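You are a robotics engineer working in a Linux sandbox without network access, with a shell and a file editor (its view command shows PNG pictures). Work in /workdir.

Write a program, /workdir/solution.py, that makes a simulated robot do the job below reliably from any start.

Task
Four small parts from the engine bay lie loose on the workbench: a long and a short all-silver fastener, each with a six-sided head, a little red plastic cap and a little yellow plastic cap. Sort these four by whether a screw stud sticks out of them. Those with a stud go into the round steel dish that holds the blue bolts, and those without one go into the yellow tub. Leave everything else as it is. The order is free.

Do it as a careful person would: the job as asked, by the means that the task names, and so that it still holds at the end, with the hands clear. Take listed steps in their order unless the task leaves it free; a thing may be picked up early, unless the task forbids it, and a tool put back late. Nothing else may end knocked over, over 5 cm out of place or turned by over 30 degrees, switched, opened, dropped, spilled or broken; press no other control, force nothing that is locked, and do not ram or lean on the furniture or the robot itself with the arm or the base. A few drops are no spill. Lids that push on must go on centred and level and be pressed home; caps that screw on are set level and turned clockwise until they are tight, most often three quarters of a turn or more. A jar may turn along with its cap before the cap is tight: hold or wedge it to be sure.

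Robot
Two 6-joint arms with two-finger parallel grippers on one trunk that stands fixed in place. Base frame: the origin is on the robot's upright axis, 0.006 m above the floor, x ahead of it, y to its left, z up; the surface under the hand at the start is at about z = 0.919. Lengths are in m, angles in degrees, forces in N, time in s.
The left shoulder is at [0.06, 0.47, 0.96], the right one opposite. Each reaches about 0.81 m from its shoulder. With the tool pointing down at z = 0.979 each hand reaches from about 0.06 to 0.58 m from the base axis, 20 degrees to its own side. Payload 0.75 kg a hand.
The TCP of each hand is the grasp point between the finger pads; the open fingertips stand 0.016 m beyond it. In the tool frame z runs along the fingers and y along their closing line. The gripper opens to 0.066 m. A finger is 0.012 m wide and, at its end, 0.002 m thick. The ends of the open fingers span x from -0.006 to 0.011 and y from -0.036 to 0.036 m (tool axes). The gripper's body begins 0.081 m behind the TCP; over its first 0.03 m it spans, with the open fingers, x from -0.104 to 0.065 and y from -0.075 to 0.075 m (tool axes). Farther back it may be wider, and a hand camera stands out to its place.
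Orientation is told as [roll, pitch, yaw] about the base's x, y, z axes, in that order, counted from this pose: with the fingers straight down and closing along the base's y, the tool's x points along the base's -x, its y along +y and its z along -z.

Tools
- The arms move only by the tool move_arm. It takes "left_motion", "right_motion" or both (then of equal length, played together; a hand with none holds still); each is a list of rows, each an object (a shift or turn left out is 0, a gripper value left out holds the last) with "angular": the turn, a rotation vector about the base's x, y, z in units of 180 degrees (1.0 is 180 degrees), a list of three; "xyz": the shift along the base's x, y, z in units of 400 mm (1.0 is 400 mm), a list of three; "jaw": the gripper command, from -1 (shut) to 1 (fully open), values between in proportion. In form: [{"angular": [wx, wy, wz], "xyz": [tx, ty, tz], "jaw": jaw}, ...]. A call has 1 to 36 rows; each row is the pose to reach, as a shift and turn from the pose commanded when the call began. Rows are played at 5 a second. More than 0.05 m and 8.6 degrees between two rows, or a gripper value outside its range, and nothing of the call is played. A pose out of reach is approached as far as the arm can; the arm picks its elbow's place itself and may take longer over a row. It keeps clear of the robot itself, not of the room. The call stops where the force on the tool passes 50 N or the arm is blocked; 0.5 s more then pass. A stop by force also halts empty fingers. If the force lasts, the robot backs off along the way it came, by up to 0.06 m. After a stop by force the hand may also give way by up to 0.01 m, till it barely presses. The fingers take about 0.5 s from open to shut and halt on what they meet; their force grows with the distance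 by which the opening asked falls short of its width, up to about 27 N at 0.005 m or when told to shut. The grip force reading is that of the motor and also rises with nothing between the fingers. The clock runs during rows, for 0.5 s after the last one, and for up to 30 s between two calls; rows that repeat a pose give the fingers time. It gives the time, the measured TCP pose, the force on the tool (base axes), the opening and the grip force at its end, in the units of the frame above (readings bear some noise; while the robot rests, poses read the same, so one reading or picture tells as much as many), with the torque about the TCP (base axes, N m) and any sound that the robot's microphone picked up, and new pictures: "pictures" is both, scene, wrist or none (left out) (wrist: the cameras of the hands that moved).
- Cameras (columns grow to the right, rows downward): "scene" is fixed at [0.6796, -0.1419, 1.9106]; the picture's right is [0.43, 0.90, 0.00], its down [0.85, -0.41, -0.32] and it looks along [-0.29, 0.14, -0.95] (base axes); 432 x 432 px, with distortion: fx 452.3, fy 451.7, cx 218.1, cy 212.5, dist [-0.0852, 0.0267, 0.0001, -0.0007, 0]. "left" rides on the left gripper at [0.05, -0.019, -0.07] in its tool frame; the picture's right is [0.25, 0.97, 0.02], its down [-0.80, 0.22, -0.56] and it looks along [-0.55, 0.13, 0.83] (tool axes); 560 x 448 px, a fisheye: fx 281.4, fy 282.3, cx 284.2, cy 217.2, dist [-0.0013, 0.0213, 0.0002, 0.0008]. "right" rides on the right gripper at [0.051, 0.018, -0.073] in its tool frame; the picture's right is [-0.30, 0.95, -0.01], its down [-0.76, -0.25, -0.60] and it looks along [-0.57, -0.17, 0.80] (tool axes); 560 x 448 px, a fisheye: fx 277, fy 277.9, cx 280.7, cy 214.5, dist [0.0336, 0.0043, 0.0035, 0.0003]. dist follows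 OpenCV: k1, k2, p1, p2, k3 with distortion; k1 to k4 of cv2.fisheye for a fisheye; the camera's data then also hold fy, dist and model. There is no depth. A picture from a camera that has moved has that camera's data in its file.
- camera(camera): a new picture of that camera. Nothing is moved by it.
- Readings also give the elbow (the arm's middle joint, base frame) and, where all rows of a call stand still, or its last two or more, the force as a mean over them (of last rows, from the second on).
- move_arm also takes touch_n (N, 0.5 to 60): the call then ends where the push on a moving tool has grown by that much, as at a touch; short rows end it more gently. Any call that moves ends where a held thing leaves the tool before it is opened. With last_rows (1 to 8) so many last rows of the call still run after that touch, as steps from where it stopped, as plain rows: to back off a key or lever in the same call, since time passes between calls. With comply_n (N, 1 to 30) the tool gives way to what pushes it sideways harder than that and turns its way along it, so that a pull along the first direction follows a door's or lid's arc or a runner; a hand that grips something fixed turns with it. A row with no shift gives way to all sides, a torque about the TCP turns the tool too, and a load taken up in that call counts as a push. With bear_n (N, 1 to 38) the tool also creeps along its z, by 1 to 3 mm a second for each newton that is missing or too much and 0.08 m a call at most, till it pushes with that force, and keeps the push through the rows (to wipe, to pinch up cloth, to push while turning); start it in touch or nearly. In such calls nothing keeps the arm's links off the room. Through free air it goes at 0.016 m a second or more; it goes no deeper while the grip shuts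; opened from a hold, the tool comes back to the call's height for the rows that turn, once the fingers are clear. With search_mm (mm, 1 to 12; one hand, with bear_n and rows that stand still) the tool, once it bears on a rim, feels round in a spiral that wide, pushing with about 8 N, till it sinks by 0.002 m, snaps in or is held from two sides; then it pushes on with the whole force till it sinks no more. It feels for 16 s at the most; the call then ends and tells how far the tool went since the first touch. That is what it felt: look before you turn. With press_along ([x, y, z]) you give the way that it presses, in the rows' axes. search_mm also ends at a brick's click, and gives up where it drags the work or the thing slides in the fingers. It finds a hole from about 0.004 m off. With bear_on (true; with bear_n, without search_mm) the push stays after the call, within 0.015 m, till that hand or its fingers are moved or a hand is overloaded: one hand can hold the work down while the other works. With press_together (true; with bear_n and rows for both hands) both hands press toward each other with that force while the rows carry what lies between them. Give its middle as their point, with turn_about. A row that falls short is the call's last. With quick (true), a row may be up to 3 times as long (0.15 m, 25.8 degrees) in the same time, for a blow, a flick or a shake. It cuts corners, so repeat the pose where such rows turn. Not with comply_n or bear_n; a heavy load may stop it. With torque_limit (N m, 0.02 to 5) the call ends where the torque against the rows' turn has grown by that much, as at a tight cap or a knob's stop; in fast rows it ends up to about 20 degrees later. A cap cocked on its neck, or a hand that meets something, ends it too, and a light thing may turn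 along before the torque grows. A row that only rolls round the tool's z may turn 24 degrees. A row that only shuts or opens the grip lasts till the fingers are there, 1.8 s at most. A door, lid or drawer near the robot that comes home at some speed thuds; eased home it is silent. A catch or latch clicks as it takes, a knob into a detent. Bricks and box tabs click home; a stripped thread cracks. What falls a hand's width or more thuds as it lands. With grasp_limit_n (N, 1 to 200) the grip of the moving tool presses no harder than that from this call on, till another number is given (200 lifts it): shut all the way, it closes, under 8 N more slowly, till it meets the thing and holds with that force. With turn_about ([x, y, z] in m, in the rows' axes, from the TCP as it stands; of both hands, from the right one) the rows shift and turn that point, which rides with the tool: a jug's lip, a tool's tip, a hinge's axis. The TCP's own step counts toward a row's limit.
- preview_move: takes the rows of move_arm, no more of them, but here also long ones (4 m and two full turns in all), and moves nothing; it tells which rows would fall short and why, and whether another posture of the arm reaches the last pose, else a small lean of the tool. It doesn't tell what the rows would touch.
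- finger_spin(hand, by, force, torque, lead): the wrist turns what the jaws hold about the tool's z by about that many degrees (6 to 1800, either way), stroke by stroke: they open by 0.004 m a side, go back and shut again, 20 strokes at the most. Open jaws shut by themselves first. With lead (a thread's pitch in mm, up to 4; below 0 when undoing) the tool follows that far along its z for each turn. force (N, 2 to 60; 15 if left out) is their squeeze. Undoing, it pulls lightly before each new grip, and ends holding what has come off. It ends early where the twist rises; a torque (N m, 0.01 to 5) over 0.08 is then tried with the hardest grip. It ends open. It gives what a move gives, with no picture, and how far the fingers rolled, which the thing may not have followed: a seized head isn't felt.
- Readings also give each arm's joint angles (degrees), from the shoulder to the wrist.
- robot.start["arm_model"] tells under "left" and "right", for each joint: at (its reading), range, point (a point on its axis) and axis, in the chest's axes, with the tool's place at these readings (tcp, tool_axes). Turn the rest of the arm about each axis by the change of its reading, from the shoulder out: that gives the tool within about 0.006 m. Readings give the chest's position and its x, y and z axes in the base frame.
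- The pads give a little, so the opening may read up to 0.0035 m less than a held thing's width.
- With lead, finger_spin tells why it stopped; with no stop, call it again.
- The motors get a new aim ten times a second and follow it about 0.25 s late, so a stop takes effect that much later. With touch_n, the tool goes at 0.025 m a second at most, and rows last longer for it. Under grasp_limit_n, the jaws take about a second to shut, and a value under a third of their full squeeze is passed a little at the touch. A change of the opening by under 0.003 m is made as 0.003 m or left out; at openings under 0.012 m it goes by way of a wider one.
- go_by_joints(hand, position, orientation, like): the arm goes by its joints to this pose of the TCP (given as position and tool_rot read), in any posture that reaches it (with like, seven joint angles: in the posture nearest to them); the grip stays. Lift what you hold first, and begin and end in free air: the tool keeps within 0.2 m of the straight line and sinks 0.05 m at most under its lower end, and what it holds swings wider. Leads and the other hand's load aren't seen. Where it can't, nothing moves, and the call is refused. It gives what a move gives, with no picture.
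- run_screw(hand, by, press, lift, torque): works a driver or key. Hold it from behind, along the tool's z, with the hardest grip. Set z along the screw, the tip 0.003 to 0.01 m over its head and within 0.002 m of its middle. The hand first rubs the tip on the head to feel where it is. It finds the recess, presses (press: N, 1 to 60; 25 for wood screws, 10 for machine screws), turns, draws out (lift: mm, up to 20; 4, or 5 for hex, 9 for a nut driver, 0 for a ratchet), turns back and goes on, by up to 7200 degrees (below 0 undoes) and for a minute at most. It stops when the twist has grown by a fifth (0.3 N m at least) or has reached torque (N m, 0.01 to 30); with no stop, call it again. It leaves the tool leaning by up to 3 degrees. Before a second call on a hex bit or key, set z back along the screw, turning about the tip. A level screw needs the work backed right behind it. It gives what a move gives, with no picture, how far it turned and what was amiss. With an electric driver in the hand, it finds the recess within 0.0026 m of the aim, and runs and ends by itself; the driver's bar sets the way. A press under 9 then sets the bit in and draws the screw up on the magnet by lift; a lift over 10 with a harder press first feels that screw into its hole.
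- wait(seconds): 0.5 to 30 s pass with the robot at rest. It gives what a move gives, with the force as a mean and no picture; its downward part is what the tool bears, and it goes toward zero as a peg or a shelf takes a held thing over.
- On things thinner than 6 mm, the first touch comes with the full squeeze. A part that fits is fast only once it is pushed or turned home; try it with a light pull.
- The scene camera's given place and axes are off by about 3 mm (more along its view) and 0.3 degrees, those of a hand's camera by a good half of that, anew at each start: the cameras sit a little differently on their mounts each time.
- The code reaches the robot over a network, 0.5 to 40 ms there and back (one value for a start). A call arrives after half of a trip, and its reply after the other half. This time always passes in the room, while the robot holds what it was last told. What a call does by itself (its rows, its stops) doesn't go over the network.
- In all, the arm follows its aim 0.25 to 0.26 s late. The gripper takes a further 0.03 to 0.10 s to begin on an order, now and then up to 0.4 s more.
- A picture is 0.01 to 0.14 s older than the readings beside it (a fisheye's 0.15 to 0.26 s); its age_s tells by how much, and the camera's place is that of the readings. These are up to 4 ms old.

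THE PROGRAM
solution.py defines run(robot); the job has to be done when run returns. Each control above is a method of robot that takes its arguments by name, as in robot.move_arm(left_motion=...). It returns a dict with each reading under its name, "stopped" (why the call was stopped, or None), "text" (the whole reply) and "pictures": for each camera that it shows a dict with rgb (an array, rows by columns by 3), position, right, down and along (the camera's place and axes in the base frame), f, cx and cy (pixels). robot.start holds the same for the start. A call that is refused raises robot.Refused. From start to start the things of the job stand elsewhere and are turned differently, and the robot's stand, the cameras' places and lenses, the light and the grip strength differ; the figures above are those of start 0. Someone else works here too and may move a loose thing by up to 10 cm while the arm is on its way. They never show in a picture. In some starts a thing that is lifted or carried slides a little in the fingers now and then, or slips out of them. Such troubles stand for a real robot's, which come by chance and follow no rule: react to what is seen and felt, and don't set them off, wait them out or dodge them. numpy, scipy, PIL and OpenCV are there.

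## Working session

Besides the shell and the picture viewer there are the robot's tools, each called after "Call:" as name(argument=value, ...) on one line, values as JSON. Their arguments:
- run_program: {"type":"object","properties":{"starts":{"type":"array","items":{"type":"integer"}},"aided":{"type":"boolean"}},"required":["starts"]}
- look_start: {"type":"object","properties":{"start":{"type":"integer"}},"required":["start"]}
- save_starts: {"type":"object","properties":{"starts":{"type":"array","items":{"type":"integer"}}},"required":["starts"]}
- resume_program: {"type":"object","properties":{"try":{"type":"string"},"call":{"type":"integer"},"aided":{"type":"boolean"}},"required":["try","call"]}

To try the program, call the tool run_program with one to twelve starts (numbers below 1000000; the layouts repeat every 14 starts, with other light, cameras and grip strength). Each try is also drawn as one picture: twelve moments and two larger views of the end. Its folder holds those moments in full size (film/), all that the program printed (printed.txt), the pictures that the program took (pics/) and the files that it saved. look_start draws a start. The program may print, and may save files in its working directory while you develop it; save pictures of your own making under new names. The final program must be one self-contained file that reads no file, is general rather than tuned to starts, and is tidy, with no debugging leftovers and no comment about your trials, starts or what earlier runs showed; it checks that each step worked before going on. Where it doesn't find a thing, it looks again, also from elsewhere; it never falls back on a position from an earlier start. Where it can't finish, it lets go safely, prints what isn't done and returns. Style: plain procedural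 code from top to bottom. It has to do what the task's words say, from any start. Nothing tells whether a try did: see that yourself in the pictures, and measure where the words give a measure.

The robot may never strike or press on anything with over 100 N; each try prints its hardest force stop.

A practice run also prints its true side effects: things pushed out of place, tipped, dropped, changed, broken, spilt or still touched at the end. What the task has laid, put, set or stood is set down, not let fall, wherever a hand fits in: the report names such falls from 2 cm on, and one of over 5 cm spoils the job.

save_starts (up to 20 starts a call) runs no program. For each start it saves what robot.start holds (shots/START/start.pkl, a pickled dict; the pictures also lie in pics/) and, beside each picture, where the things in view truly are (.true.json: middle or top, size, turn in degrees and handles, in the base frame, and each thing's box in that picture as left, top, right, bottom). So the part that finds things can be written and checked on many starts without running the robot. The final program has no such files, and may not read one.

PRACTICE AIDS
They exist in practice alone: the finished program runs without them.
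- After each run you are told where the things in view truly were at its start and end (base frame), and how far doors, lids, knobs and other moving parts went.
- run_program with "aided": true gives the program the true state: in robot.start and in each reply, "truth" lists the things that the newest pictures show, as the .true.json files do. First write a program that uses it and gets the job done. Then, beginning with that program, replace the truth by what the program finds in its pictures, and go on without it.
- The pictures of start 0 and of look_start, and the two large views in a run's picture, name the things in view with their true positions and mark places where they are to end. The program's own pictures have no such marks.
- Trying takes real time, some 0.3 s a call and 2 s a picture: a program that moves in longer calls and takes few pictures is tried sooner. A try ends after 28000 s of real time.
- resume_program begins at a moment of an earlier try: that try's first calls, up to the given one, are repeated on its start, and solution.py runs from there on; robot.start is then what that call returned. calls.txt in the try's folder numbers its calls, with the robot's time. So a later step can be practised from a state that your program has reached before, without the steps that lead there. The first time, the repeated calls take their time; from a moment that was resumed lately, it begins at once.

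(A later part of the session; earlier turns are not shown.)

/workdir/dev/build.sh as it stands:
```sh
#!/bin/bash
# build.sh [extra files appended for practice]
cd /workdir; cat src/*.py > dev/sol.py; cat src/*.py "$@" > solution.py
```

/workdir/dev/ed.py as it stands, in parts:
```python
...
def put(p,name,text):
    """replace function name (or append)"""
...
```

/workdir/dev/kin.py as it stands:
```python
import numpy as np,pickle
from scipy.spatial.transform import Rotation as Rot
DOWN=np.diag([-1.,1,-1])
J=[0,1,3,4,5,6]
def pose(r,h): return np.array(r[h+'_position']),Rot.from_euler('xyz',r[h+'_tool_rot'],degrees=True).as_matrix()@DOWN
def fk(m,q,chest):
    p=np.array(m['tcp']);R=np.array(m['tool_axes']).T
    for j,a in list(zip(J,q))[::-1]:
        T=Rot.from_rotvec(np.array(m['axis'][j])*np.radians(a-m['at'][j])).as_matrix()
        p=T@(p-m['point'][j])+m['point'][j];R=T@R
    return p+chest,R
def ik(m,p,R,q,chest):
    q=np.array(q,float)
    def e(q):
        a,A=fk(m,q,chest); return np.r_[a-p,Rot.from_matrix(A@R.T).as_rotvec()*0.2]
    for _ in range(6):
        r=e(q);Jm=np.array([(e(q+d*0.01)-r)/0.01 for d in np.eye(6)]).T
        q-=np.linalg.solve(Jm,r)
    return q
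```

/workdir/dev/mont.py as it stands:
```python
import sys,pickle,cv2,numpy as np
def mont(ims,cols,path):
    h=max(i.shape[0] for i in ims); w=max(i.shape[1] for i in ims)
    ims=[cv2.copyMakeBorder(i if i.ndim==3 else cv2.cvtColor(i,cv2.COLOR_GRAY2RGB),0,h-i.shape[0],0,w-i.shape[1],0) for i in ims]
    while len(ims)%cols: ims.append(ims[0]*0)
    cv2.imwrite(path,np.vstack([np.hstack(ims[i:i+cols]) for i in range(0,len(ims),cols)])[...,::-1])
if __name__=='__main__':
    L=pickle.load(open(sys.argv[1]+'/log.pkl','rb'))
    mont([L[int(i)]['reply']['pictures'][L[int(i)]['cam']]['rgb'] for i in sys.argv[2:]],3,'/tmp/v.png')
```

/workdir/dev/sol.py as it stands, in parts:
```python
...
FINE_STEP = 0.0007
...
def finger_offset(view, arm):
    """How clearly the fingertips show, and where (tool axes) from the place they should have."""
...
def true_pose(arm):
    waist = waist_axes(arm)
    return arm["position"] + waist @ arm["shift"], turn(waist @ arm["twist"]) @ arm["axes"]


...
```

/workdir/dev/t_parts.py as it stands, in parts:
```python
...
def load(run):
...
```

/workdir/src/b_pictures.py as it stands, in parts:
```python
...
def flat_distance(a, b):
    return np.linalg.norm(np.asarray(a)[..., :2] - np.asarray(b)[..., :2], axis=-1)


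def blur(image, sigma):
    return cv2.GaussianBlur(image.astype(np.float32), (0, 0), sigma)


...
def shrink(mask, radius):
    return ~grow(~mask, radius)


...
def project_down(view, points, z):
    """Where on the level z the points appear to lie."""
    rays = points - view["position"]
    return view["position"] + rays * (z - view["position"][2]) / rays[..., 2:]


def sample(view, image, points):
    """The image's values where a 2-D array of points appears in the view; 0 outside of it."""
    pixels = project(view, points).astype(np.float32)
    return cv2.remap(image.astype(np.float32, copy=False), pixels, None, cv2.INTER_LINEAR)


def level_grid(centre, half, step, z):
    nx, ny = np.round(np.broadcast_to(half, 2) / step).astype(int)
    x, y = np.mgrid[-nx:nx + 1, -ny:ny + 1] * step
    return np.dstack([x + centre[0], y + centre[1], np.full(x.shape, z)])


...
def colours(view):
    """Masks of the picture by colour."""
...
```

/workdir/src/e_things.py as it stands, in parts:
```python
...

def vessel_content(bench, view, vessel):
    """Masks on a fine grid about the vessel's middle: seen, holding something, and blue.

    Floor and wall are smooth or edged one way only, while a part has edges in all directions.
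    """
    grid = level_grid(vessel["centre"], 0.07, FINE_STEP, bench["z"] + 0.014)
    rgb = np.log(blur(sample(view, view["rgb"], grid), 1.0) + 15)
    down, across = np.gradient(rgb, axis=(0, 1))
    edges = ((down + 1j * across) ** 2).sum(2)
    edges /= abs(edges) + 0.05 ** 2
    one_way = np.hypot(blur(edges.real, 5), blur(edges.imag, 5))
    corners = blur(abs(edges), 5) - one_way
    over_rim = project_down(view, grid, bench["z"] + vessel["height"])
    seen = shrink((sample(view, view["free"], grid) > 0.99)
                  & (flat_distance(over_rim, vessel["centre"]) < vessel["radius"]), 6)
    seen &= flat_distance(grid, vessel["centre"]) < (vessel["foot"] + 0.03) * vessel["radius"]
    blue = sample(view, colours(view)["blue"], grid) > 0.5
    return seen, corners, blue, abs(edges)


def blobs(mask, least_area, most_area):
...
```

```bash
cd /workdir && cat src/h_job.py dev/trace.py dev/ed.py dev/show.py
```

```text
# ---------------------------------------------------------------- the job

def survey_bench(robot, arms):
    scene = as_view(robot.start["pictures"]["scene"])
    z = find_bench_height(scene, [as_view(robot.start["pictures"][hand]) for hand in HANDS])
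    scene = look_at_scene(robot, arms, {"z": z})
    bench = dict(map_bench(scene, z), edge=find_front_edge(scene, z), parts=[], vessels={}, scene=scene)
    for name in VESSEL:
        bench["vessels"][name] = dict(spot_vessel(bench, scene, name), content=np.zeros((0, 3)))
    bench["clutter"] = clutter_heights(bench, scene)
    return bench


def inspect_vessel(robot, arms, bench, name, hand=None):
    vessel = bench["vessels"][name]
    view = look_at(robot, arms, bench, vessel["centre"], hand)
    vessel.update(measure_vessel(bench, bench["scene"], view, vessel))
    if name == "dish" and not len(vessel["content"]):
        grid = level_grid(vessel["centre"], vessel["radius"], 0.001, bench["z"] + 0.011)
        blue = sample(view, colours(view)["blue"], grid) > 0.5
        blue &= flat_distance(grid, vessel["centre"]) < 0.72 * vessel["radius"]
        vessel["content"] = (grid[blue] - np.r_[vessel["centre"], 0]) * LEVEL + 0.024 * UP
    note_parts(bench, view)


def note_parts(bench, view):
    """Enter the parts that the picture shows on the bench, and give them."""
    clear = open_view(bench, view, bench["vessels"].values())
    seen = [part for part in find_caps(bench, view, clear) + find_bolts(bench, view, clear)
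            if part["score"] > 0.76]
    for part in sorted(seen, key=lambda part: part["score"]):
        bench["parts"] = [other for other in bench["parts"]
                          if flat_distance(other["centre"], part["centre"]) > 0.02] + [part]
    return seen


def search(robot, arms, bench, kind, near):
    """A part of this kind: a known one, or else the first that shows around a place."""
    spots = level_grid((0.45, 0), (0.3, 0.5), 0.03, bench["z"])
    spots = spots[abs(inside_edge(bench, spots) - 0.2) < 0.17]
    while True:
        part = best_of(part for part in bench["parts"] if part["kind"] == kind)
        if part or not len(spots):
            return part
        spot = spots[flat_distance(spots, near).argmin()]
        spots = spots[flat_distance(spots, spot) > 0.11]
        view = look_at(robot, arms, bench, spot)
        if view:
            note_parts(bench, view)


def choose_hand(bench, part):
    """The hand that takes the part best, counting a change of hands on the way against it."""
    spots = floor_spots(bench, bench["vessels"][GOAL[part["kind"]]])
    costs = {}
    for hand in HANDS:
        grasp = plan_grasp(bench, part, hand)
        if grasp:
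            costs[hand] = grasp["cost"] + (0 if plan_release(bench, grasp, hand, spots) else 1.5)
    return min(costs, key=costs.get, default=None)


def forget(bench, part):
    bench["parts"] = [other for other in bench["parts"] if other is not part]


def pick(robot, arms, bench, part, hand):
    """Take the part. Gives the grasp, or None."""
    arm = arms[hand]
    view = look_at(robot, arms, bench, part["centre"], hand)
    for _ in range(4):
        forget(bench, part)
        again = best_of(other for other in note_parts(bench, view) if other["kind"] == part["kind"]
                        and flat_distance(other["centre"], part["centre"]) < 0.02)
        if again is None:
            return None
        part = again
        grasp = plan_grasp(bench, part, hand)
        if grasp is None:
            return None
        way = way_up(grasp["axes"])
        hover = grasp["position"] + 0.08 * way
        now, axes = true_pose(arm)
        if np.linalg.norm(now - hover) < 0.015 and np.linalg.norm(turn_between(axes, grasp["axes"])) < 0.3:
            break
        go(robot, arm, hover, grasp["axes"])
        view = look(robot, arm, bench)
    set_gap(robot, arm, grasp["width"] + 0.016)
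    miss = lower(robot, arm, grasp["position"], grasp["axes"], way)
    set_gap(robot, arm, 0, 9 if part["kind"] == "cap" else 200)
    forget(bench, part)
    rise(robot, arm, bench["z"] + 0.105, way)
    return grasp if arm["gap"] > 0.003 else None


def put(robot, arms, bench, kind, hand, grasp):
    arm = arms[hand]
    vessel = bench["vessels"][GOAL[kind]]
    release = plan_release(bench, grasp, hand, floor_spots(bench, vessel))
    direct = release is not None
    release = release or plan_release(bench, grasp, hand, shared_spots(bench))
    go(robot, arm, release["position"] * LEVEL + (bench["z"] + 0.1) * UP, release["axes"])
    look(robot, arm, bench)
    if arm["gap"] < 0.003:
        return False, release["spot"]
    lower(robot, arm, release["position"], release["axes"], UP)
    set_gap(robot, arm, arm["gap"] + 0.008)
    rise(robot, arm, bench["z"] + 0.1)
    if direct:
        load = grasp["load"] @ release["axes"].T + release["position"] - np.r_[vessel["centre"], bench["z"] + release["drop"]]
        vessel["content"] = np.vstack([vessel["content"], load])
        inspect_vessel(robot, arms, bench, vessel["name"], hand)
    else:
        note_parts(bench, look_at(robot, arms, bench, release["spot"], OTHER[hand]))
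    return direct, release["spot"]


def run(robot):
    arms = {hand: new_arm(robot, hand) for hand in HANDS}
    bench = survey_bench(robot, arms)
    for name in VESSEL:
        inspect_vessel(robot, arms, bench, name)
    middle = np.mean([vessel["centre"] for vessel in bench["vessels"].values()], axis=0)
    for kind in GOAL:
        done, near = 0, middle
        for _ in range(8):
            part = search(robot, arms, bench, kind, near)
            if part is None:
                break
            near = part["centre"]
            hand = choose_hand(bench, part)
            if hand is None:
                forget(bench, part)
                continue
            grasp = pick(robot, arms, bench, part, hand)
            if grasp:
                inside, near = put(robot, arms, bench, kind, hand, grasp)
                done += inside
                near = middle if inside else near
            if done == 2:
                break
        print(kind, done)
    for arm in arms.values():
        park(robot, arm, bench)


# ======== practice wrapper
import pickle as _pk, time as _tm, traceback as _tb
_LOG=[]; _TR=[]; _ST={'clock':0,'truth':{}}
np.set_printoptions(precision=1,suppress=True,linewidth=200)
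def _t(*a): _TR.append(f"[{_ST['clock']:6.1f} #{_ST.get('n',0)}] "+' '.join(str(x) for x in a))
class _Robot:
    def __init__(s,r): s.r=r; s.start=r.start; s.Refused=r.Refused
    def __getattr__(s,k):
        def f(**kw):
            r=getattr(s.r,k)(**kw); _ST['n']=_ST.get('n',0)+1; _ST['clock']=r.get('clock',_ST['clock'])
            if k=='camera':
                _ST['reply']=r
                for t in r.get('truth',[]) or []:
                    o=_ST['truth'].get(t['name']); _ST['truth'][t['name']]=t
                    if o and 'blue' not in t['name'] and 'centre' in t and np.linalg.norm(np.subtract(o['centre'],t['centre']))>0.004: _t('  TRUTH moved',t['name'],o['centre'],'->',t['centre'],'tilt',t.get('tilt'))
            if k=='move_arm':
                ex=[l for l in r['text'].split('\n') if l and not l.startswith(('left','right','clock','chest'))]
                if ex or r['stopped']: _t('  !!',r['stopped'],ex)
            return r
        return f
def _pt(p): return None if p is None else f"{p['kind']} {p['centre']*1000} yaw {np.degrees(p['yaw']):.0f} size {1000*p.get('length',p.get('radius')):.1f} sc {p['score']:.2f}"
def _ax(a): return Rotation.from_matrix(a@FINGERS_DOWN).as_euler('ZYX',degrees=True).round()
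def _wrap(name,after):
    if name not in globals(): return
    f=globals()[name]
    def g(*a,**k):
        t0=_tm.process_time(); r=f(*a,**k); _ST['dt']=_tm.process_time()-t0; after(r,*a,**k); return r
    globals()[name]=g
def _small(v): return dict(v,rgb=v['rgb'].astype(np.uint8)) if v['model']=='fisheye' else v
def _state(b): return dict(vessels={k:dict(v) for k,v in b.get('vessels',{}).items()},z=b['z'],truth=dict(_ST['truth']),n=_ST.get('n'))
def _a_look(v,robot,arm,b):
    _LOG.append(dict(view=_small(v),arm=dict(arm),q=_ST['q'],by=_tb.extract_stack()[-4].name+'/'+_tb.extract_stack()[-3].name,**_state(b))); _t('look',len(_LOG)-1,arm['hand'],'at',(true_pose(arm)[0]-b['z']*UP)*1000,f"q {_ST['q']:.2f}",'shift',arm['shift']*1000,'twist',np.degrees(arm['twist']),'gap',arm['gap'])
_wrap('align',lambda r,*a:_ST.update(q=r[1]))
_wrap('look',_a_look)
_wrap('look_at_scene',lambda v,r,a,b:(_LOG.append(dict(view=v,by='scene',**_state(b))),_t('scene',len(_LOG)-1)))
_wrap('move',lambda r,robot,arm,p,R:_t('    move',arm['hand'],p*1000,_ax(R),'miss',(true_pose(arm)[0]-p)*1000,np.degrees(turn_between(R,true_pose(arm)[1])),f"slack {arm['slack']*1000:.0f} gap",arm['gap']))
_wrap('go',lambda r,*a,**k:r or _t('  GO FAILED'))
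_wrap('lower',lambda r,*a,**k:_t('lower miss',r*1000 if r is not None else None))
_wrap('set_gap',lambda r,robot,arm,g,*a,**k:_t('  gap asked',round(g*1000,1),'got',arm['gap']*1000))
_wrap('note_parts',lambda r,*a,**k:_t('  seen',[_pt(p) for p in r]))
_wrap('plan_grasp',lambda r,b,p,h,*a,**k:_t('  grasp',h,_pt(p),r and f"cost {r['cost']:.2f} {_ax(r['axes'])} width {r['width']*1000:.1f}",f"{_ST['dt']:.1f}s"))
_wrap('plan_release',lambda r,b,g,h,*a,**k:_t('  release',h,r and f"cost {r['cost']:.2f} {_ax(r['axes'])} spot {r['spot']*1000} drop {r.get('drop',0)*1000:.1f}",f"{_ST['dt']:.1f}s"))
_wrap('measure_vessel',lambda r,*a,**k:_t('  vessel',r and (r['name'],r['centre']*1000,round(r['radius']*1000,1),round(r['height']*1000,1))))
_wrap('pick',lambda r,*a,**k:_t('PICK',bool(r)))
_wrap('put',lambda r,*a,**k:_t('PUT',r))
_run=run
def run(robot):
    for t in robot.start.get('truth',[]) or []: _ST['truth'][t['name']]=t
    try: _run(_Robot(robot))
    except Exception: _t(_tb.format_exc()); print(_tb.format_exc()[-600:])
    open('trace.txt','w').write('\n'.join(_TR)+'\n'); _pk.dump(_LOG,open('views.pkl','wb'))
    print('calls',_ST.get('n'),'looks',len(_LOG),'clock',_ST['clock'],'picks',''.join('+' if 'True' in l else '-' for l in _TR if 'PICK' in l))
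def sub(p,a,b):
    p='/workdir/src/'+p; s=open(p).read(); assert s.count(a)==1,(p,a,s.count(a)); open(p,'w').write(s.replace(a,b))
def put(p,name,text):
    """replace function name (or append)"""
    import re
    p='/workdir/src/'+p; s=open(p).read(); m=re.search(rf'^def {name}\(.*?(?=^\S|\Z)',s,re.S|re.M)
    text=text.strip('\n')
    if m: s=s[:m.start()]+(text+'\n\n\n' if text else '')+s[m.end():]
    else: s=s.rstrip('\n')+'\n\n\n'+text
    open(p,'w').write(s.rstrip('\n')+'\n\n')
import sys,pickle,cv2,numpy as np; sys.path.insert(0,'/workdir/dev')
from mont import mont
ims=[]
for a in sys.argv[1:]:
    if ':' in a: run,a=a.split(':'); L=pickle.load(open(f'/workdir/runs/{run}/views.pkl','rb'))
    im=np.ascontiguousarray(L[int(a)]['view']['rgb'].astype(np.uint8)); cv2.putText(im,f'{run} {a}',(5,440 if len(im)>440 else 20),0,0.6,(255,0,255),2); ims.append(cv2.resize(im,None,fx=0.8,fy=0.8,interpolation=cv2.INTER_AREA))
mont(ims,3,'/tmp/v.png')
```

```bash
cd /workdir && cat dev/t_parts.py dev/t_ves.py dev/mont.py; ls runs; ls runs/006_start1; head -c 2500 runs/006_start1/printed.txt; python -c "
import json;d=json.load(open('shots/0/pics/000_scene.true.json'));print(json.dumps(d)[:3000])"
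```

```text
import sys,pickle,glob,os; sys.path.insert(0,'/workdir/dev')
from sol import *
from mont import mont
from kin import pose
from multiprocessing import Pool
cv2.setNumThreads(1)
KIND={'long flange bolt':'bolt','flange bolt':'bolt','red blanking cap':'cap','yellow blanking cap':'cap'}
def load(run):
    if os.path.exists(run+'/views.pkl'):
        L=pickle.load(open(run+'/views.pkl','rb')); sc=L[0]['view']; z=L[0]['z']
        W=[(i,dict(l['view'],rgb=l['view']['rgb'].astype(np.float32)),l['truth'],true_pose(l['arm'])) for i,l in enumerate(L) if 'arm' in l and l['arm']['gap']>0.06]; T=L[0]['truth']
    else:
        L=pickle.load(open(run+'/log.pkl','rb')); T={t['name']:t for t in L[0]['start']['truth']}; z=T['steel bolt dish']['foot_top_z'][0]
        sc=as_view(L[0]['reply']['pictures']['scene']); sc['rgb']=(sc['rgb']+L[1]['reply']['pictures']['scene']['rgb'])/2
        c=pickle.load(open(run+'/al.pkl','rb')); W=[]; TT=dict(T)
        for i in c:
            l=L[i]; v=as_view(l['reply']['pictures'][l['cam']]); P=pose(l['last'],l['cam']); v['fingers']=finger_mask(v,*P,l['last'][l['cam']+'_finger_gap']); v.update(axes=c[i][0],position=c[i][1])
            TT=dict(TT); TT.update({t['name']:t for t in l['reply'].get('truth',[])})
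            if l['last'][l['cam']+'_finger_gap']>0.06: W.append((i,v,TT,P))
    b=map_bench(sc,z); b.update(edge=find_front_edge(sc,z),scene=sc,parts=[]); b['vessels']={k:spot_vessel(b,sc,k) for k in VESSEL}; b['clutter']=clutter_heights(b,sc)
    return b,W,T
def one(run):
    b,W,T=load(run); out=[]; H=T['steel bolt dish']['foot_top_z'][0]
    VN={'dish':'steel bolt dish','tub':'yellow bolt tub'}
    offs={k:b['vessels'][k]['centre']-T[VN[k]]['centre'][:2] for k in VN}; off=offs['dish']
    for i,v,TT,P in W:
        for k in VN: b['vessels'][k]['centre']=TT[VN[k]]['centre'][:2]+offs[k]
        if TT[VN['tub']].get('tilt',0)>10: continue
        clear=open_view(b,v,b['vessels'].values()); F=find_caps(b,v,clear)+find_bolts(b,v,clear)
        def rec(p,**k): out.append(dict(p,tag=run.split('/')[-1].replace('_start','/').lstrip('0')+f'/{i}',crop=sample(v,v['rgb'],level_grid(p['centre'],0.04,0.0007,b['z']+0.005)).astype(np.uint8),**k))
        for n,kind in KIND.items():
            t=TT[n]; c=t['centre'][:2]+off; a=np.radians(t['yaw'])
            if kind=='bolt': c=c-0.23*t['size'][0]*np.array([np.cos(a),np.sin(a)])
            if t['centre'][2]>H+0.02 or any(flat_distance(c,x['centre'])<x['radius'] for x in b['vessels'].values()): continue
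            near=[p for p in F if p['kind']==kind and flat_distance(p['centre'],c)<0.03]; F=[p for p in F if not any(p is q for q in near)]
            r=(np.r_[c,b['z']]-P[0])@P[1]; aim=abs(r[1])<0.03 and -0.03<r[0]<0.05
            p=best_of(near)
            if p is None:
                if aim: rec(dict(kind=kind,centre=c,score=0),cls='miss',aim=aim)
                continue
            dy=(np.degrees(p['yaw'])-t['yaw']+180)%360-180 if kind=='bolt' else 0
            rec(p,cls='good' if flat_distance(p['centre'],c)<0.007 and abs(dy)<15 else 'bad',aim=aim,dy=dy,ds=1000*(p.get('length',2*p.get('radius',0))-t['size'][0]))
        for p in F: rec(p,cls='false',aim=False)
    return out
if __name__=='__main__':
    kind=sys.argv[1]; runs=sum([sorted(glob.glob(f'/workdir/runs/{a}*')) for a in sys.argv[2:]],[])
    if runs: D=sum(Pool(2).map(one,runs,1),[]); pickle.dump(D,open('/tmp/D.pkl','wb'))
    D=[d for d in pickle.load(open('/tmp/D.pkl','rb')) if d['kind']==kind]
    def show(ds):
        r=[]
        for d in ds:
            im=d['crop'].copy(); cv2.putText(im,f"{d['tag']} {d['score']:.2f}{'*' if d['aim'] else ''}",(1,10),0,0.38,(255,0,255),1); cv2.putText(im,' '.join(f"{x:.2f}" for x in d.get('f',[])),(1,110),0,0.33,(0,0,255),1); r.append(im)
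        return r+[np.zeros((115,115,3),np.uint8)]*(-len(r)%11)
    S=lambda c,s=-1:sorted([d for d in D if d['cls']==c],key=lambda d:s*d['score'])
    print({c:len(S(c)) for c in('good','bad','miss','false')}); g=[d for d in S('good') if d['aim']]
    print('aimed',len(g),'yaw sd %.1f size %.1f+-%.1f'%(np.std([d['dy'] for d in g]),np.mean([d['ds'] for d in g]),np.std([d['ds'] for d in g])),'min score',np.round(sorted(d['score'] for d in g)[:6],2))
    mont(show(S('false')[:22])+show(S('good',1)[:11])+show(S('bad')[:11])+show(S('miss')[:11]),11,'/tmp/v.png')
import sys,pickle,glob,time; sys.path.insert(0,'/workdir/dev')
from sol import *
from mont import mont
from multiprocessing import Pool
cv2.setNumThreads(1); np.set_printoptions(precision=2,suppress=True,linewidth=200)
VN={'dish':'steel bolt dish','tub':'yellow bolt tub'}
def getview(l):
    v=dict(l['view'],rgb=l['view']['rgb'].astype(np.float32))
    if 'free' not in v: p,R=true_pose(l['arm']); v['free']=free_sight(v,dict(position=p,axes=R,gap=l['arm']['gap'],grasp=None))
    return v
def one(run):
    L=pickle.load(open(run+'/views.pkl','rb')); b={'z':L[0]['z']}; V=L[3]['vessels']; out=[]; ims=[]
    for i,l in enumerate(L[:30]):
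        if 'arm' not in l: continue
        v=getview(l); p,R=true_pose(l['arm']); aim=p-R[:,2]*(p[2]-l['z'])/R[2,2]
        for k in VN:
            t=l['truth'][VN[k]]; true=V[k]['centre']+np.subtract(t['centre'],L[0]['truth'][VN[k]]['centre'])[:2]
            if t['tilt']>2 or t['centre'][2]>b['z']+0.05 or flat_distance(true,v['position'])>0.4: continue
            c,s=track_vessel(b,v,V[k]); aimed=flat_distance(aim,true)<0.025 and l['arm']['gap']>0.06
            out.append((s,flat_distance(c,true)*1000,aimed,k=='tub',l['arm']['gap']<0.06 and flat_distance(p,true)<0.05))
            if aimed:
                seen,co,blue,e=vessel_content(b,v,dict(V[k],centre=c)); g=level_grid(c,0.07,FINE_STEP,b['z']+0.014)
                im=sample(v,v['rgb'],g).astype(np.uint8)
                for m,col in((seen,(255,255,255)),(seen&(co>0.12),(0,255,0)),(seen&(co>0.22),(255,0,255))): im[m&~shrink(m,1)]=col
                ims.append((k,im[15:-15,15:-15]))
    return out,ims
if __name__=='__main__':
    R=Pool(2).map(one,sorted(glob.glob('/workdir/runs/00[56]*')),1); A=np.array(sum([r[0] for r in R],[]))
    print('aimed dish',np.sort(A[(A[:,2]>0)&(A[:,3]==0),0])[:8],'tub',np.sort(A[(A[:,2]>0)&(A[:,3]>0),0])[:8],'err',A[A[:,2]>0,1].max())
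    print('holding',np.sort(A[A[:,4]>0,0])[:10],np.sort(A[A[:,4]>0,1])[-5:])
    for k in(0,1): W=A[(A[:,1]>8)&(A[:,3]==k)]; print('wrong',k,W[np.argsort(-W[:,0])][:8,:2].T)
    I=sum([r[1] for r in R],[]); mont([i for k,i in I if k=='dish'][:24]+[i for k,i in I if k=='tub'][-17:],8,'/tmp/v.png')
import sys,pickle,cv2,numpy as np
def mont(ims,cols,path):
    h=max(i.shape[0] for i in ims); w=max(i.shape[1] for i in ims)
    ims=[cv2.copyMakeBorder(i if i.ndim==3 else cv2.cvtColor(i,cv2.COLOR_GRAY2RGB),0,h-i.shape[0],0,w-i.shape[1],0) for i in ims]
    while len(ims)%cols: ims.append(ims[0]*0)
    cv2.imwrite(path,np.vstack([np.hstack(ims[i:i+cols]) for i in range(0,len(ims),cols)])[...,::-1])
if __name__=='__main__':
    L=pickle.load(open(sys.argv[1]+'/log.pkl','rb'))
    mont([L[int(i)]['reply']['pictures'][L[int(i)]['cam']]['rgb'] for i in sys.argv[2:]],3,'/tmp/v.png')
002_start0
003_start0
003_start14
004_start1
004_start13
004_start14
004_start2
004_start4
004_start6
004_start7
004_start8
005_start0
006_start1
006_start2
006_start3
006_start4
006_start5
006_start7
006_start8
007_start0
007_start5
calls.txt
film
film.png
pics
printed.txt
solution.py
trace.txt
views.pkl
cap 2
bolt 2
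calls 142 looks 18 clock 194.3 picks ++++
{"time_s": 0.0, "things": [{"name": "long flange bolt", "centre": [0.37, 0.033, 0.926], "size": [0.04, 0.019, 0.019], "yaw": 169.0, "tilt": 9, "foot_top_z": [0.913, 0.939], "box": [228, 196, 238, 214]}, {"name": "steel bolt dish", "centre": [0.532, -0.192, 0.938], "size": [0.149, 0.146, 0.038], "yaw": 70.0, "tilt": 0, "foot_top_z": [0.919, 0.957], "box": [134, 275, 205, 346]}, {"name": "flange bolt", "centre": [0.426, -0.174, 0.924], "size": [0.025, 0.014, 0.014], "yaw": -126.0, "tilt": 12, "foot_top_z": [0.915, 0.934], "box": [154, 261, 166, 268]}, {"name": "red blanking cap", "centre": [0.508, -0.072, 0.927], "size": [0.028, 0.027, 0.017], "yaw": 155.0, "tilt": 0, "foot_top_z": [0.919, 0.936], "box": [211, 271, 223, 284]}, {"name": "yellow bolt tub", "centre": [0.449, 0.266, 0.948], "size": [0.101, 0.098, 0.059], "yaw": -120.0, "tilt": 0, "foot_top_z": [0.919, 0.978], "box": [317, 165, 364, 212]}, {"name": "yellow blanking cap", "centre": [0.401, 0.107, 0.926], "size": [0.026, 0.025, 0.015], "yaw": 99.0, "tilt": 0, "foot_top_z": [0.919, 0.934], "box": [262, 196, 273, 208]}, {"name": "blue wing bolt", "centre": [0.497, -0.181, 0.931], "size": [0.031, 0.019, 0.019], "yaw": 70.0, "tilt": 13, "foot_top_z": [0.918, 0.943], "box": [161, 290, 177, 299]}, {"name": "blue wing bolt", "centre": [0.519, -0.193, 0.931], "size": [0.031, 0.019, 0.019], "yaw": 70.0, "tilt": 13, "foot_top_z": [0.918, 0.943], "box": [160, 301, 175, 311]}, {"name": "blue wing bolt", "centre": [0.543, -0.198, 0.931], "size": [0.031, 0.019, 0.019], "yaw": 70.0, "tilt": 13, "foot_top_z": [0.918, 0.943], "box": [163, 312, 178, 322]}, {"name": "blue wing bolt", "centre": [0.564, -0.21, 0.931], "size": [0.031, 0.019, 0.019], "yaw": 70.0, "tilt": 13, "foot_top_z": [0.918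, 0.943], "box": [161, 324, 177, 334]}, {"name": "relay tester key", "centre": [0.629, 0.224, 0.951], "handles": [[0.629, 0.224, 0.953]], "moves": "slides", "axis": [0.0, 0.0, -1.0], "now": -0.0, "shut_open": [0.0, 0.002], "box": [358, 262, 369, 273]}, {"name": "brake fluid test pen", "centre": [0.619, 0.029, 0.93], "size": [0.161, 0.021, 0.022], "yaw": -89.0, "tilt": 0, "foot_top_z": [0.919, 0.94], "box": [248, 283, 315, 322]}]}
```

View /workdir/start0/pics/000_scene.png

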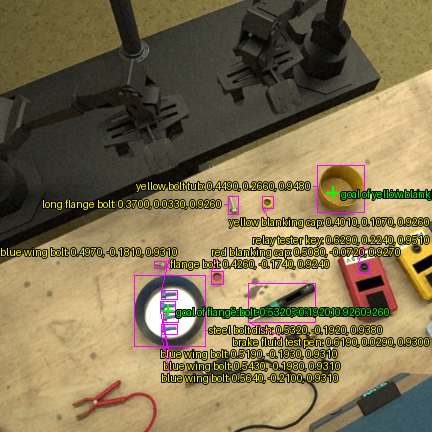

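```bash
cd /workdir && cat > /tmp/e.py <<'EOF'
import sys; sys.path.insert(0,'/workdir/dev')
from ed import *
put('e_things.py','vessel_content','''
def vessel_content(bench, view, vessel):
    """Masks on a fine grid about the vessel's middle: what is seen, and blue and other things.

    Floor and wall are smooth or edged one way only, while a part has edges in all directions.
    """
    grid = level_grid(vessel["centre"], 0.07, FINE_STEP, bench["z"] + 0.014)
    light = np.log(blur(sample(view, view["rgb"][..., :2].mean(2), grid), 1.2) + 15)
    down, across = np.gradient(light)
    edges = (down + 1j * across) ** 2
    edges /= abs(edges) + 0.025 ** 2
    corners = blur(abs(edges), 5) - np.hypot(blur(edges.real, 5), blur(edges.imag, 5))
    over_rim = project_down(view, grid, bench["z"] + vessel["height"])
    seen = shrink((sample(view, view["free"], grid) > 0.99)
                  & (flat_distance(over_rim, vessel["centre"]) < vessel["radius"]), 6)
    seen &= flat_distance(grid, vessel["centre"]) < (vessel["foot"] + 0.03) * vessel["radius"]
    masks = colours(view)
    blue, red = (sample(view, masks[colour], grid) > 0.5 for colour in ("blue", "red"))
    return seen, corners, blue, red
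''')
EOF
python /tmp/e.py && dev/build.sh dev/trace.py && sed -i 's/seen,co,blue,e=vessel_content/seen,co,blue,red=vessel_content/; s/(seen&(co>0.22),(255,0,255)))/(seen\&(co>0.22),(255,0,255)),(seen\&red,(0,255,255)))/' dev/t_ves.py && OMP_NUM_THREADS=1 python dev/t_ves.py
```

```text
aimed dish [0.47 0.48 0.49 0.5  0.5  0.52 0.52 0.52] tub [0.61 0.63 0.64 0.64 0.65 0.65 0.66 0.66] err 1.581138830084191
holding [0.33 0.35 0.36 0.37 0.38 0.38 0.39 0.4  0.41 0.42] [1.12 1.41 1.8  2.06 2.06]
wrong 0 [[  0.35   0.33   0.33   0.31   0.31   0.31   0.31   0.31]
 [ 11.93 171.12 156.62 113.08 127.82  94.14 127.9  145.19]]
wrong 1 [[  0.43   0.41   0.4    0.39   0.39   0.39   0.38   0.38]
 [151.16 133.33 129.09  14.53  14.58 122.19  48.41 126.42]]
```

View /tmp/v.png

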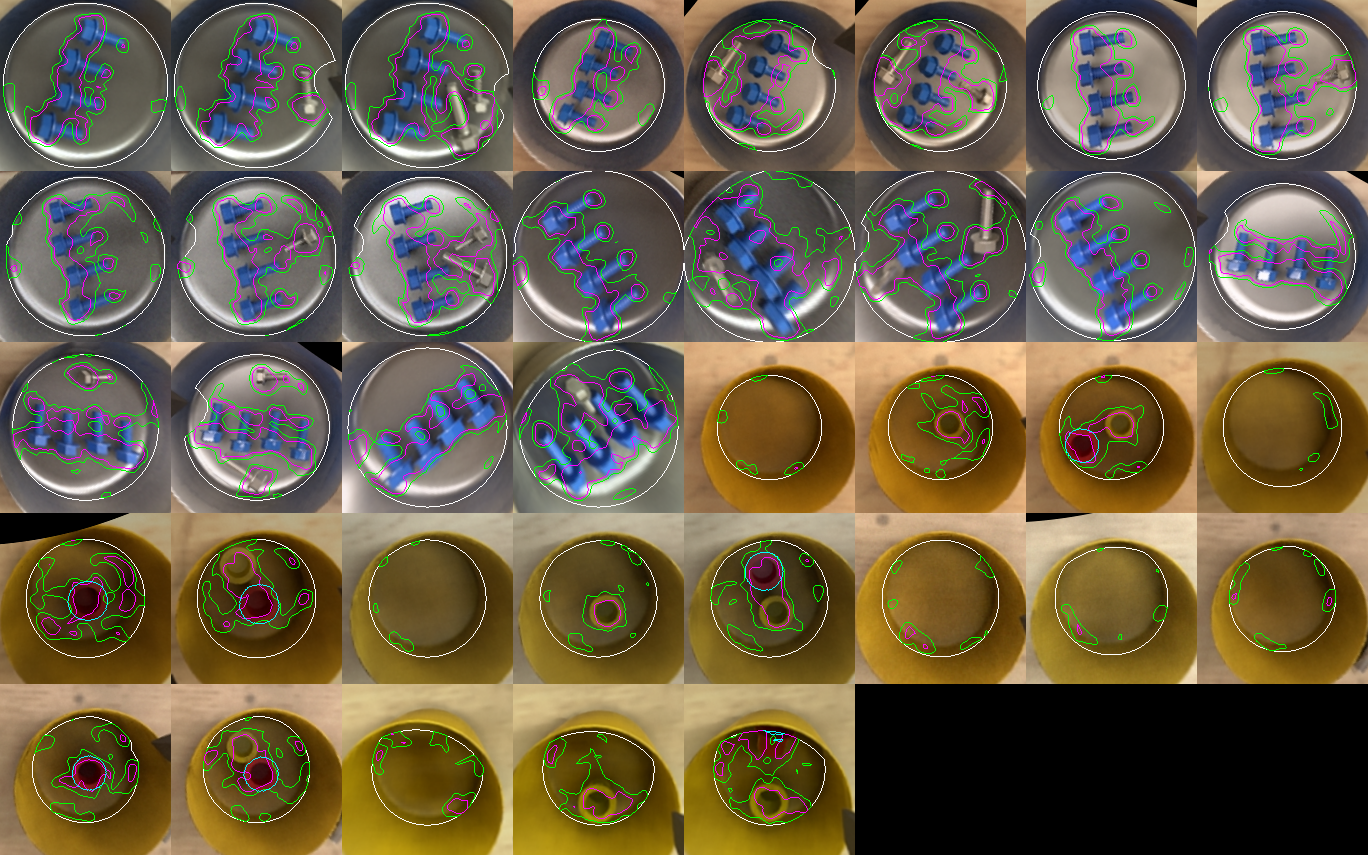

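```bash
cd /workdir && python - <<'EOF'
import json,glob,collections,numpy as np
tall=collections.defaultdict(list); tilt=collections.defaultdict(list); cross=0;n=0
for s in range(20):
    T={}
    for f in glob.glob(f'shots/{s}/pics/*.true.json'):
        for t in json.load(open(f))['things']: T[t['name']]=t
    for k,t in T.items():
        if 'size' in t: tall[k].append((s,t['size'][2],t['centre'][:2]))
        if 'cap' in k or 'flange' in k: tilt[k].append(t['tilt'])
    if s<14:
      for k,t in T.items():
        if 'blanking' in k or 'flange' in k:
            g,w=('yellow bolt tub','steel bolt dish')[::1 if 'cap' in k else -1]
            a,b,c=(np.array(x['centre'][:2]) for x in (t,T[g],T[w])); P=a+np.linspace(0,1,100)[:,None]*(b-a)
            f=(np.linalg.norm(P-c,axis=1)<T[w]['size'][0]/2+0.01).mean(); n+=1; cross+=f>0
            if f: print('cross',s,k,round(f,2))
print(cross,n)
for k,v in tall.items(): print(k,len(v),max(x[1] for x in v),[ (x[0],x[2]) for x in v if x[1]>0.07][:8])
print(dict(tilt))
EOF
```

```text
0 56
long flange bolt 20 0.019 []
steel bolt dish 20 0.038 []
flange bolt 20 0.014 []
red blanking cap 20 0.017 []
yellow bolt tub 20 0.062 []
yellow blanking cap 20 0.015 []
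blue wing bolt 19 0.019 []
brake fluid test pen 15 0.022 []
relay tester 6 0.041 []
red charger clamp 5 0.018 []
brass hose union 2 0.023 []
black charger clamp 5 0.018 []
new blue fifteen amp fuse 4 0.02 []
fifteen amp spare fuse holder 3 0.013 []
new air filter 5 0.065 []
{'long flange bolt': [9, 9, 9, 9, 10, 9, 9, 9, 9, 9, 9, 9, 9, 9, 9, 9, 9, 9, 10, 9], 'flange bolt': [12, 12, 12, 12, 12, 12, 12, 12, 12, 12, 12, 12, 12, 12, 12, 12, 12, 12, 12, 12], 'red blanking cap': [0, 0, 0, 0, 0, 0, 0, 0, 0, 0, 0, 0, 0, 0, 0, 0, 0, 0, 0, 0], 'yellow blanking cap': [0, 0, 0, 0, 0, 0, 0, 0, 0, 0, 0, 0, 0, 0, 0, 0, 0, 0, 0, 0]}
```

```bash
cd /workdir && cat > /tmp/t.py <<'EOF'
import sys,pickle,glob; sys.path.insert(0,'/workdir/dev')
from sol import *
np.set_printoptions(precision=1,suppress=True,linewidth=200)
for run in sorted(glob.glob('/workdir/runs/00[56]*')):
    L=pickle.load(open(run+'/views.pkl','rb')); o=[]
    for l in [l for l in L if 'arm' in l and l['arm']['gap']>0.065][:8]:
        p,R=true_pose(l['arm']); c,off=finger_offset(dict(l['view'],rgb=l['view']['rgb'].astype(np.float32)),dict(position=p,axes=R,gap=l['arm']['gap'])); o.append(f"{l['arm']['hand'][0]} {c:.2f} {off*1000}")
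    print(run[-6:],*sorted(o))
EOF
OMP_NUM_THREADS=1 python /tmp/t.py
```

```text
start0 l 0.17 [1.5 1.  1.8] l 0.23 [ 1.2  0.7 -3.1] l 0.25 [ 0.8  1.4 -1.5] l 0.25 [ 1.2  1.2 -1.5] l 0.26 [ 0.9  1.3 -1.4] l 0.30 [ 0.8  1.5 -1.8] l 0.30 [ 1.   1.5 -1.4] r 0.24 [ 2.4 -1.   0.6]
start1 l 0.33 [ 1.1 -2.2 -0.5] r 0.20 [-0.6  2.6  2.4] r 0.21 [ 1.8  1.1 -2.1] r 0.22 [ 1.6  1.5 -1.7] r 0.31 [ 1.8  1.3 -2.6] r 0.34 [ 1.6  1.3 -2.1] r 0.34 [ 1.8  1.2 -1.8] r 0.35 [ 2.1  1.  -2.5]
start2 l 0.28 [-1.7  0.1 -0.6] l 0.30 [-2.2  0.6 -0.5] l 0.32 [-2.   0.4 -0.3] r 0.25 [ 0.  -0.3  1.7] r 0.30 [-0.1 -0.2  2.2] r 0.32 [-0.2 -0.2  2.2] r 0.33 [ 0.1 -0.2  2.2] r 0.33 [-0.2 -0.3  2.1]
start3 l 0.22 [-1.5  0.6  1.8] l 0.29 [-1.8  0.5  2. ] r 0.14 [0.4 0.1 3.9] r 0.29 [-0.4 -0.2  1.1] r 0.30 [-0.4 -0.1  1.2] r 0.30 [-0.6 -0.1  1.4] r 0.30 [-0.6 -0.2  1.3] r 0.32 [-0.3 -0.2  1. ]
start4 l 0.27 [ 1.6 -0.5 -2.2] r 0.15 [ 0.3 -0.7  3.5] r 0.16 [ 0.1 -0.5  2.6] r 0.16 [-0.  -0.3  1.8] r 0.19 [ 0.2 -0.3  2.9] r 0.23 [-0.  -0.2  2.2] r 0.25 [ 0.2 -0.3  2.6] r 0.26 [-0.  -0.4  2.1]
start5 l 0.20 [-1.1 -1.1 -1.2] l 0.20 [-1.4 -1.6 -1.1] l 0.26 [-1.3 -1.4 -1.7] r 0.15 [3.  0.8 1.7] r 0.25 [-0.6  1.5  1.4] r 0.25 [-1.   1.9  1.4] r 0.30 [-0.7  1.6  1.3] r 0.31 [-1.   1.8  1.4]
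start7 l 0.26 [ 2.3 -0.7 -1.8] r 0.13 [0.4 0.1 6.5] r 0.21 [0.6 0.9 1.2] r 0.25 [0.3 1.  1.1] r 0.26 [0.7 1.1 1.1] r 0.29 [0.3 0.7 1.1] r 0.29 [0.8 1.3 0.9] r 0.30 [0.7 0.7 1.2]
start8 l 0.27 [ 0.9 -0.5 -1.7] r 0.26 [ 2.4  2.2 -1.2] r 0.26 [1.2 0.3 2.4] r 0.27 [1.  0.6 2.4] r 0.27 [1.1 0.6 2.5] r 0.27 [1.3 0.3 2.2] r 0.27 [1.3 0.8 1.6] r 0.27 [1.4 0.5 1.6]
```

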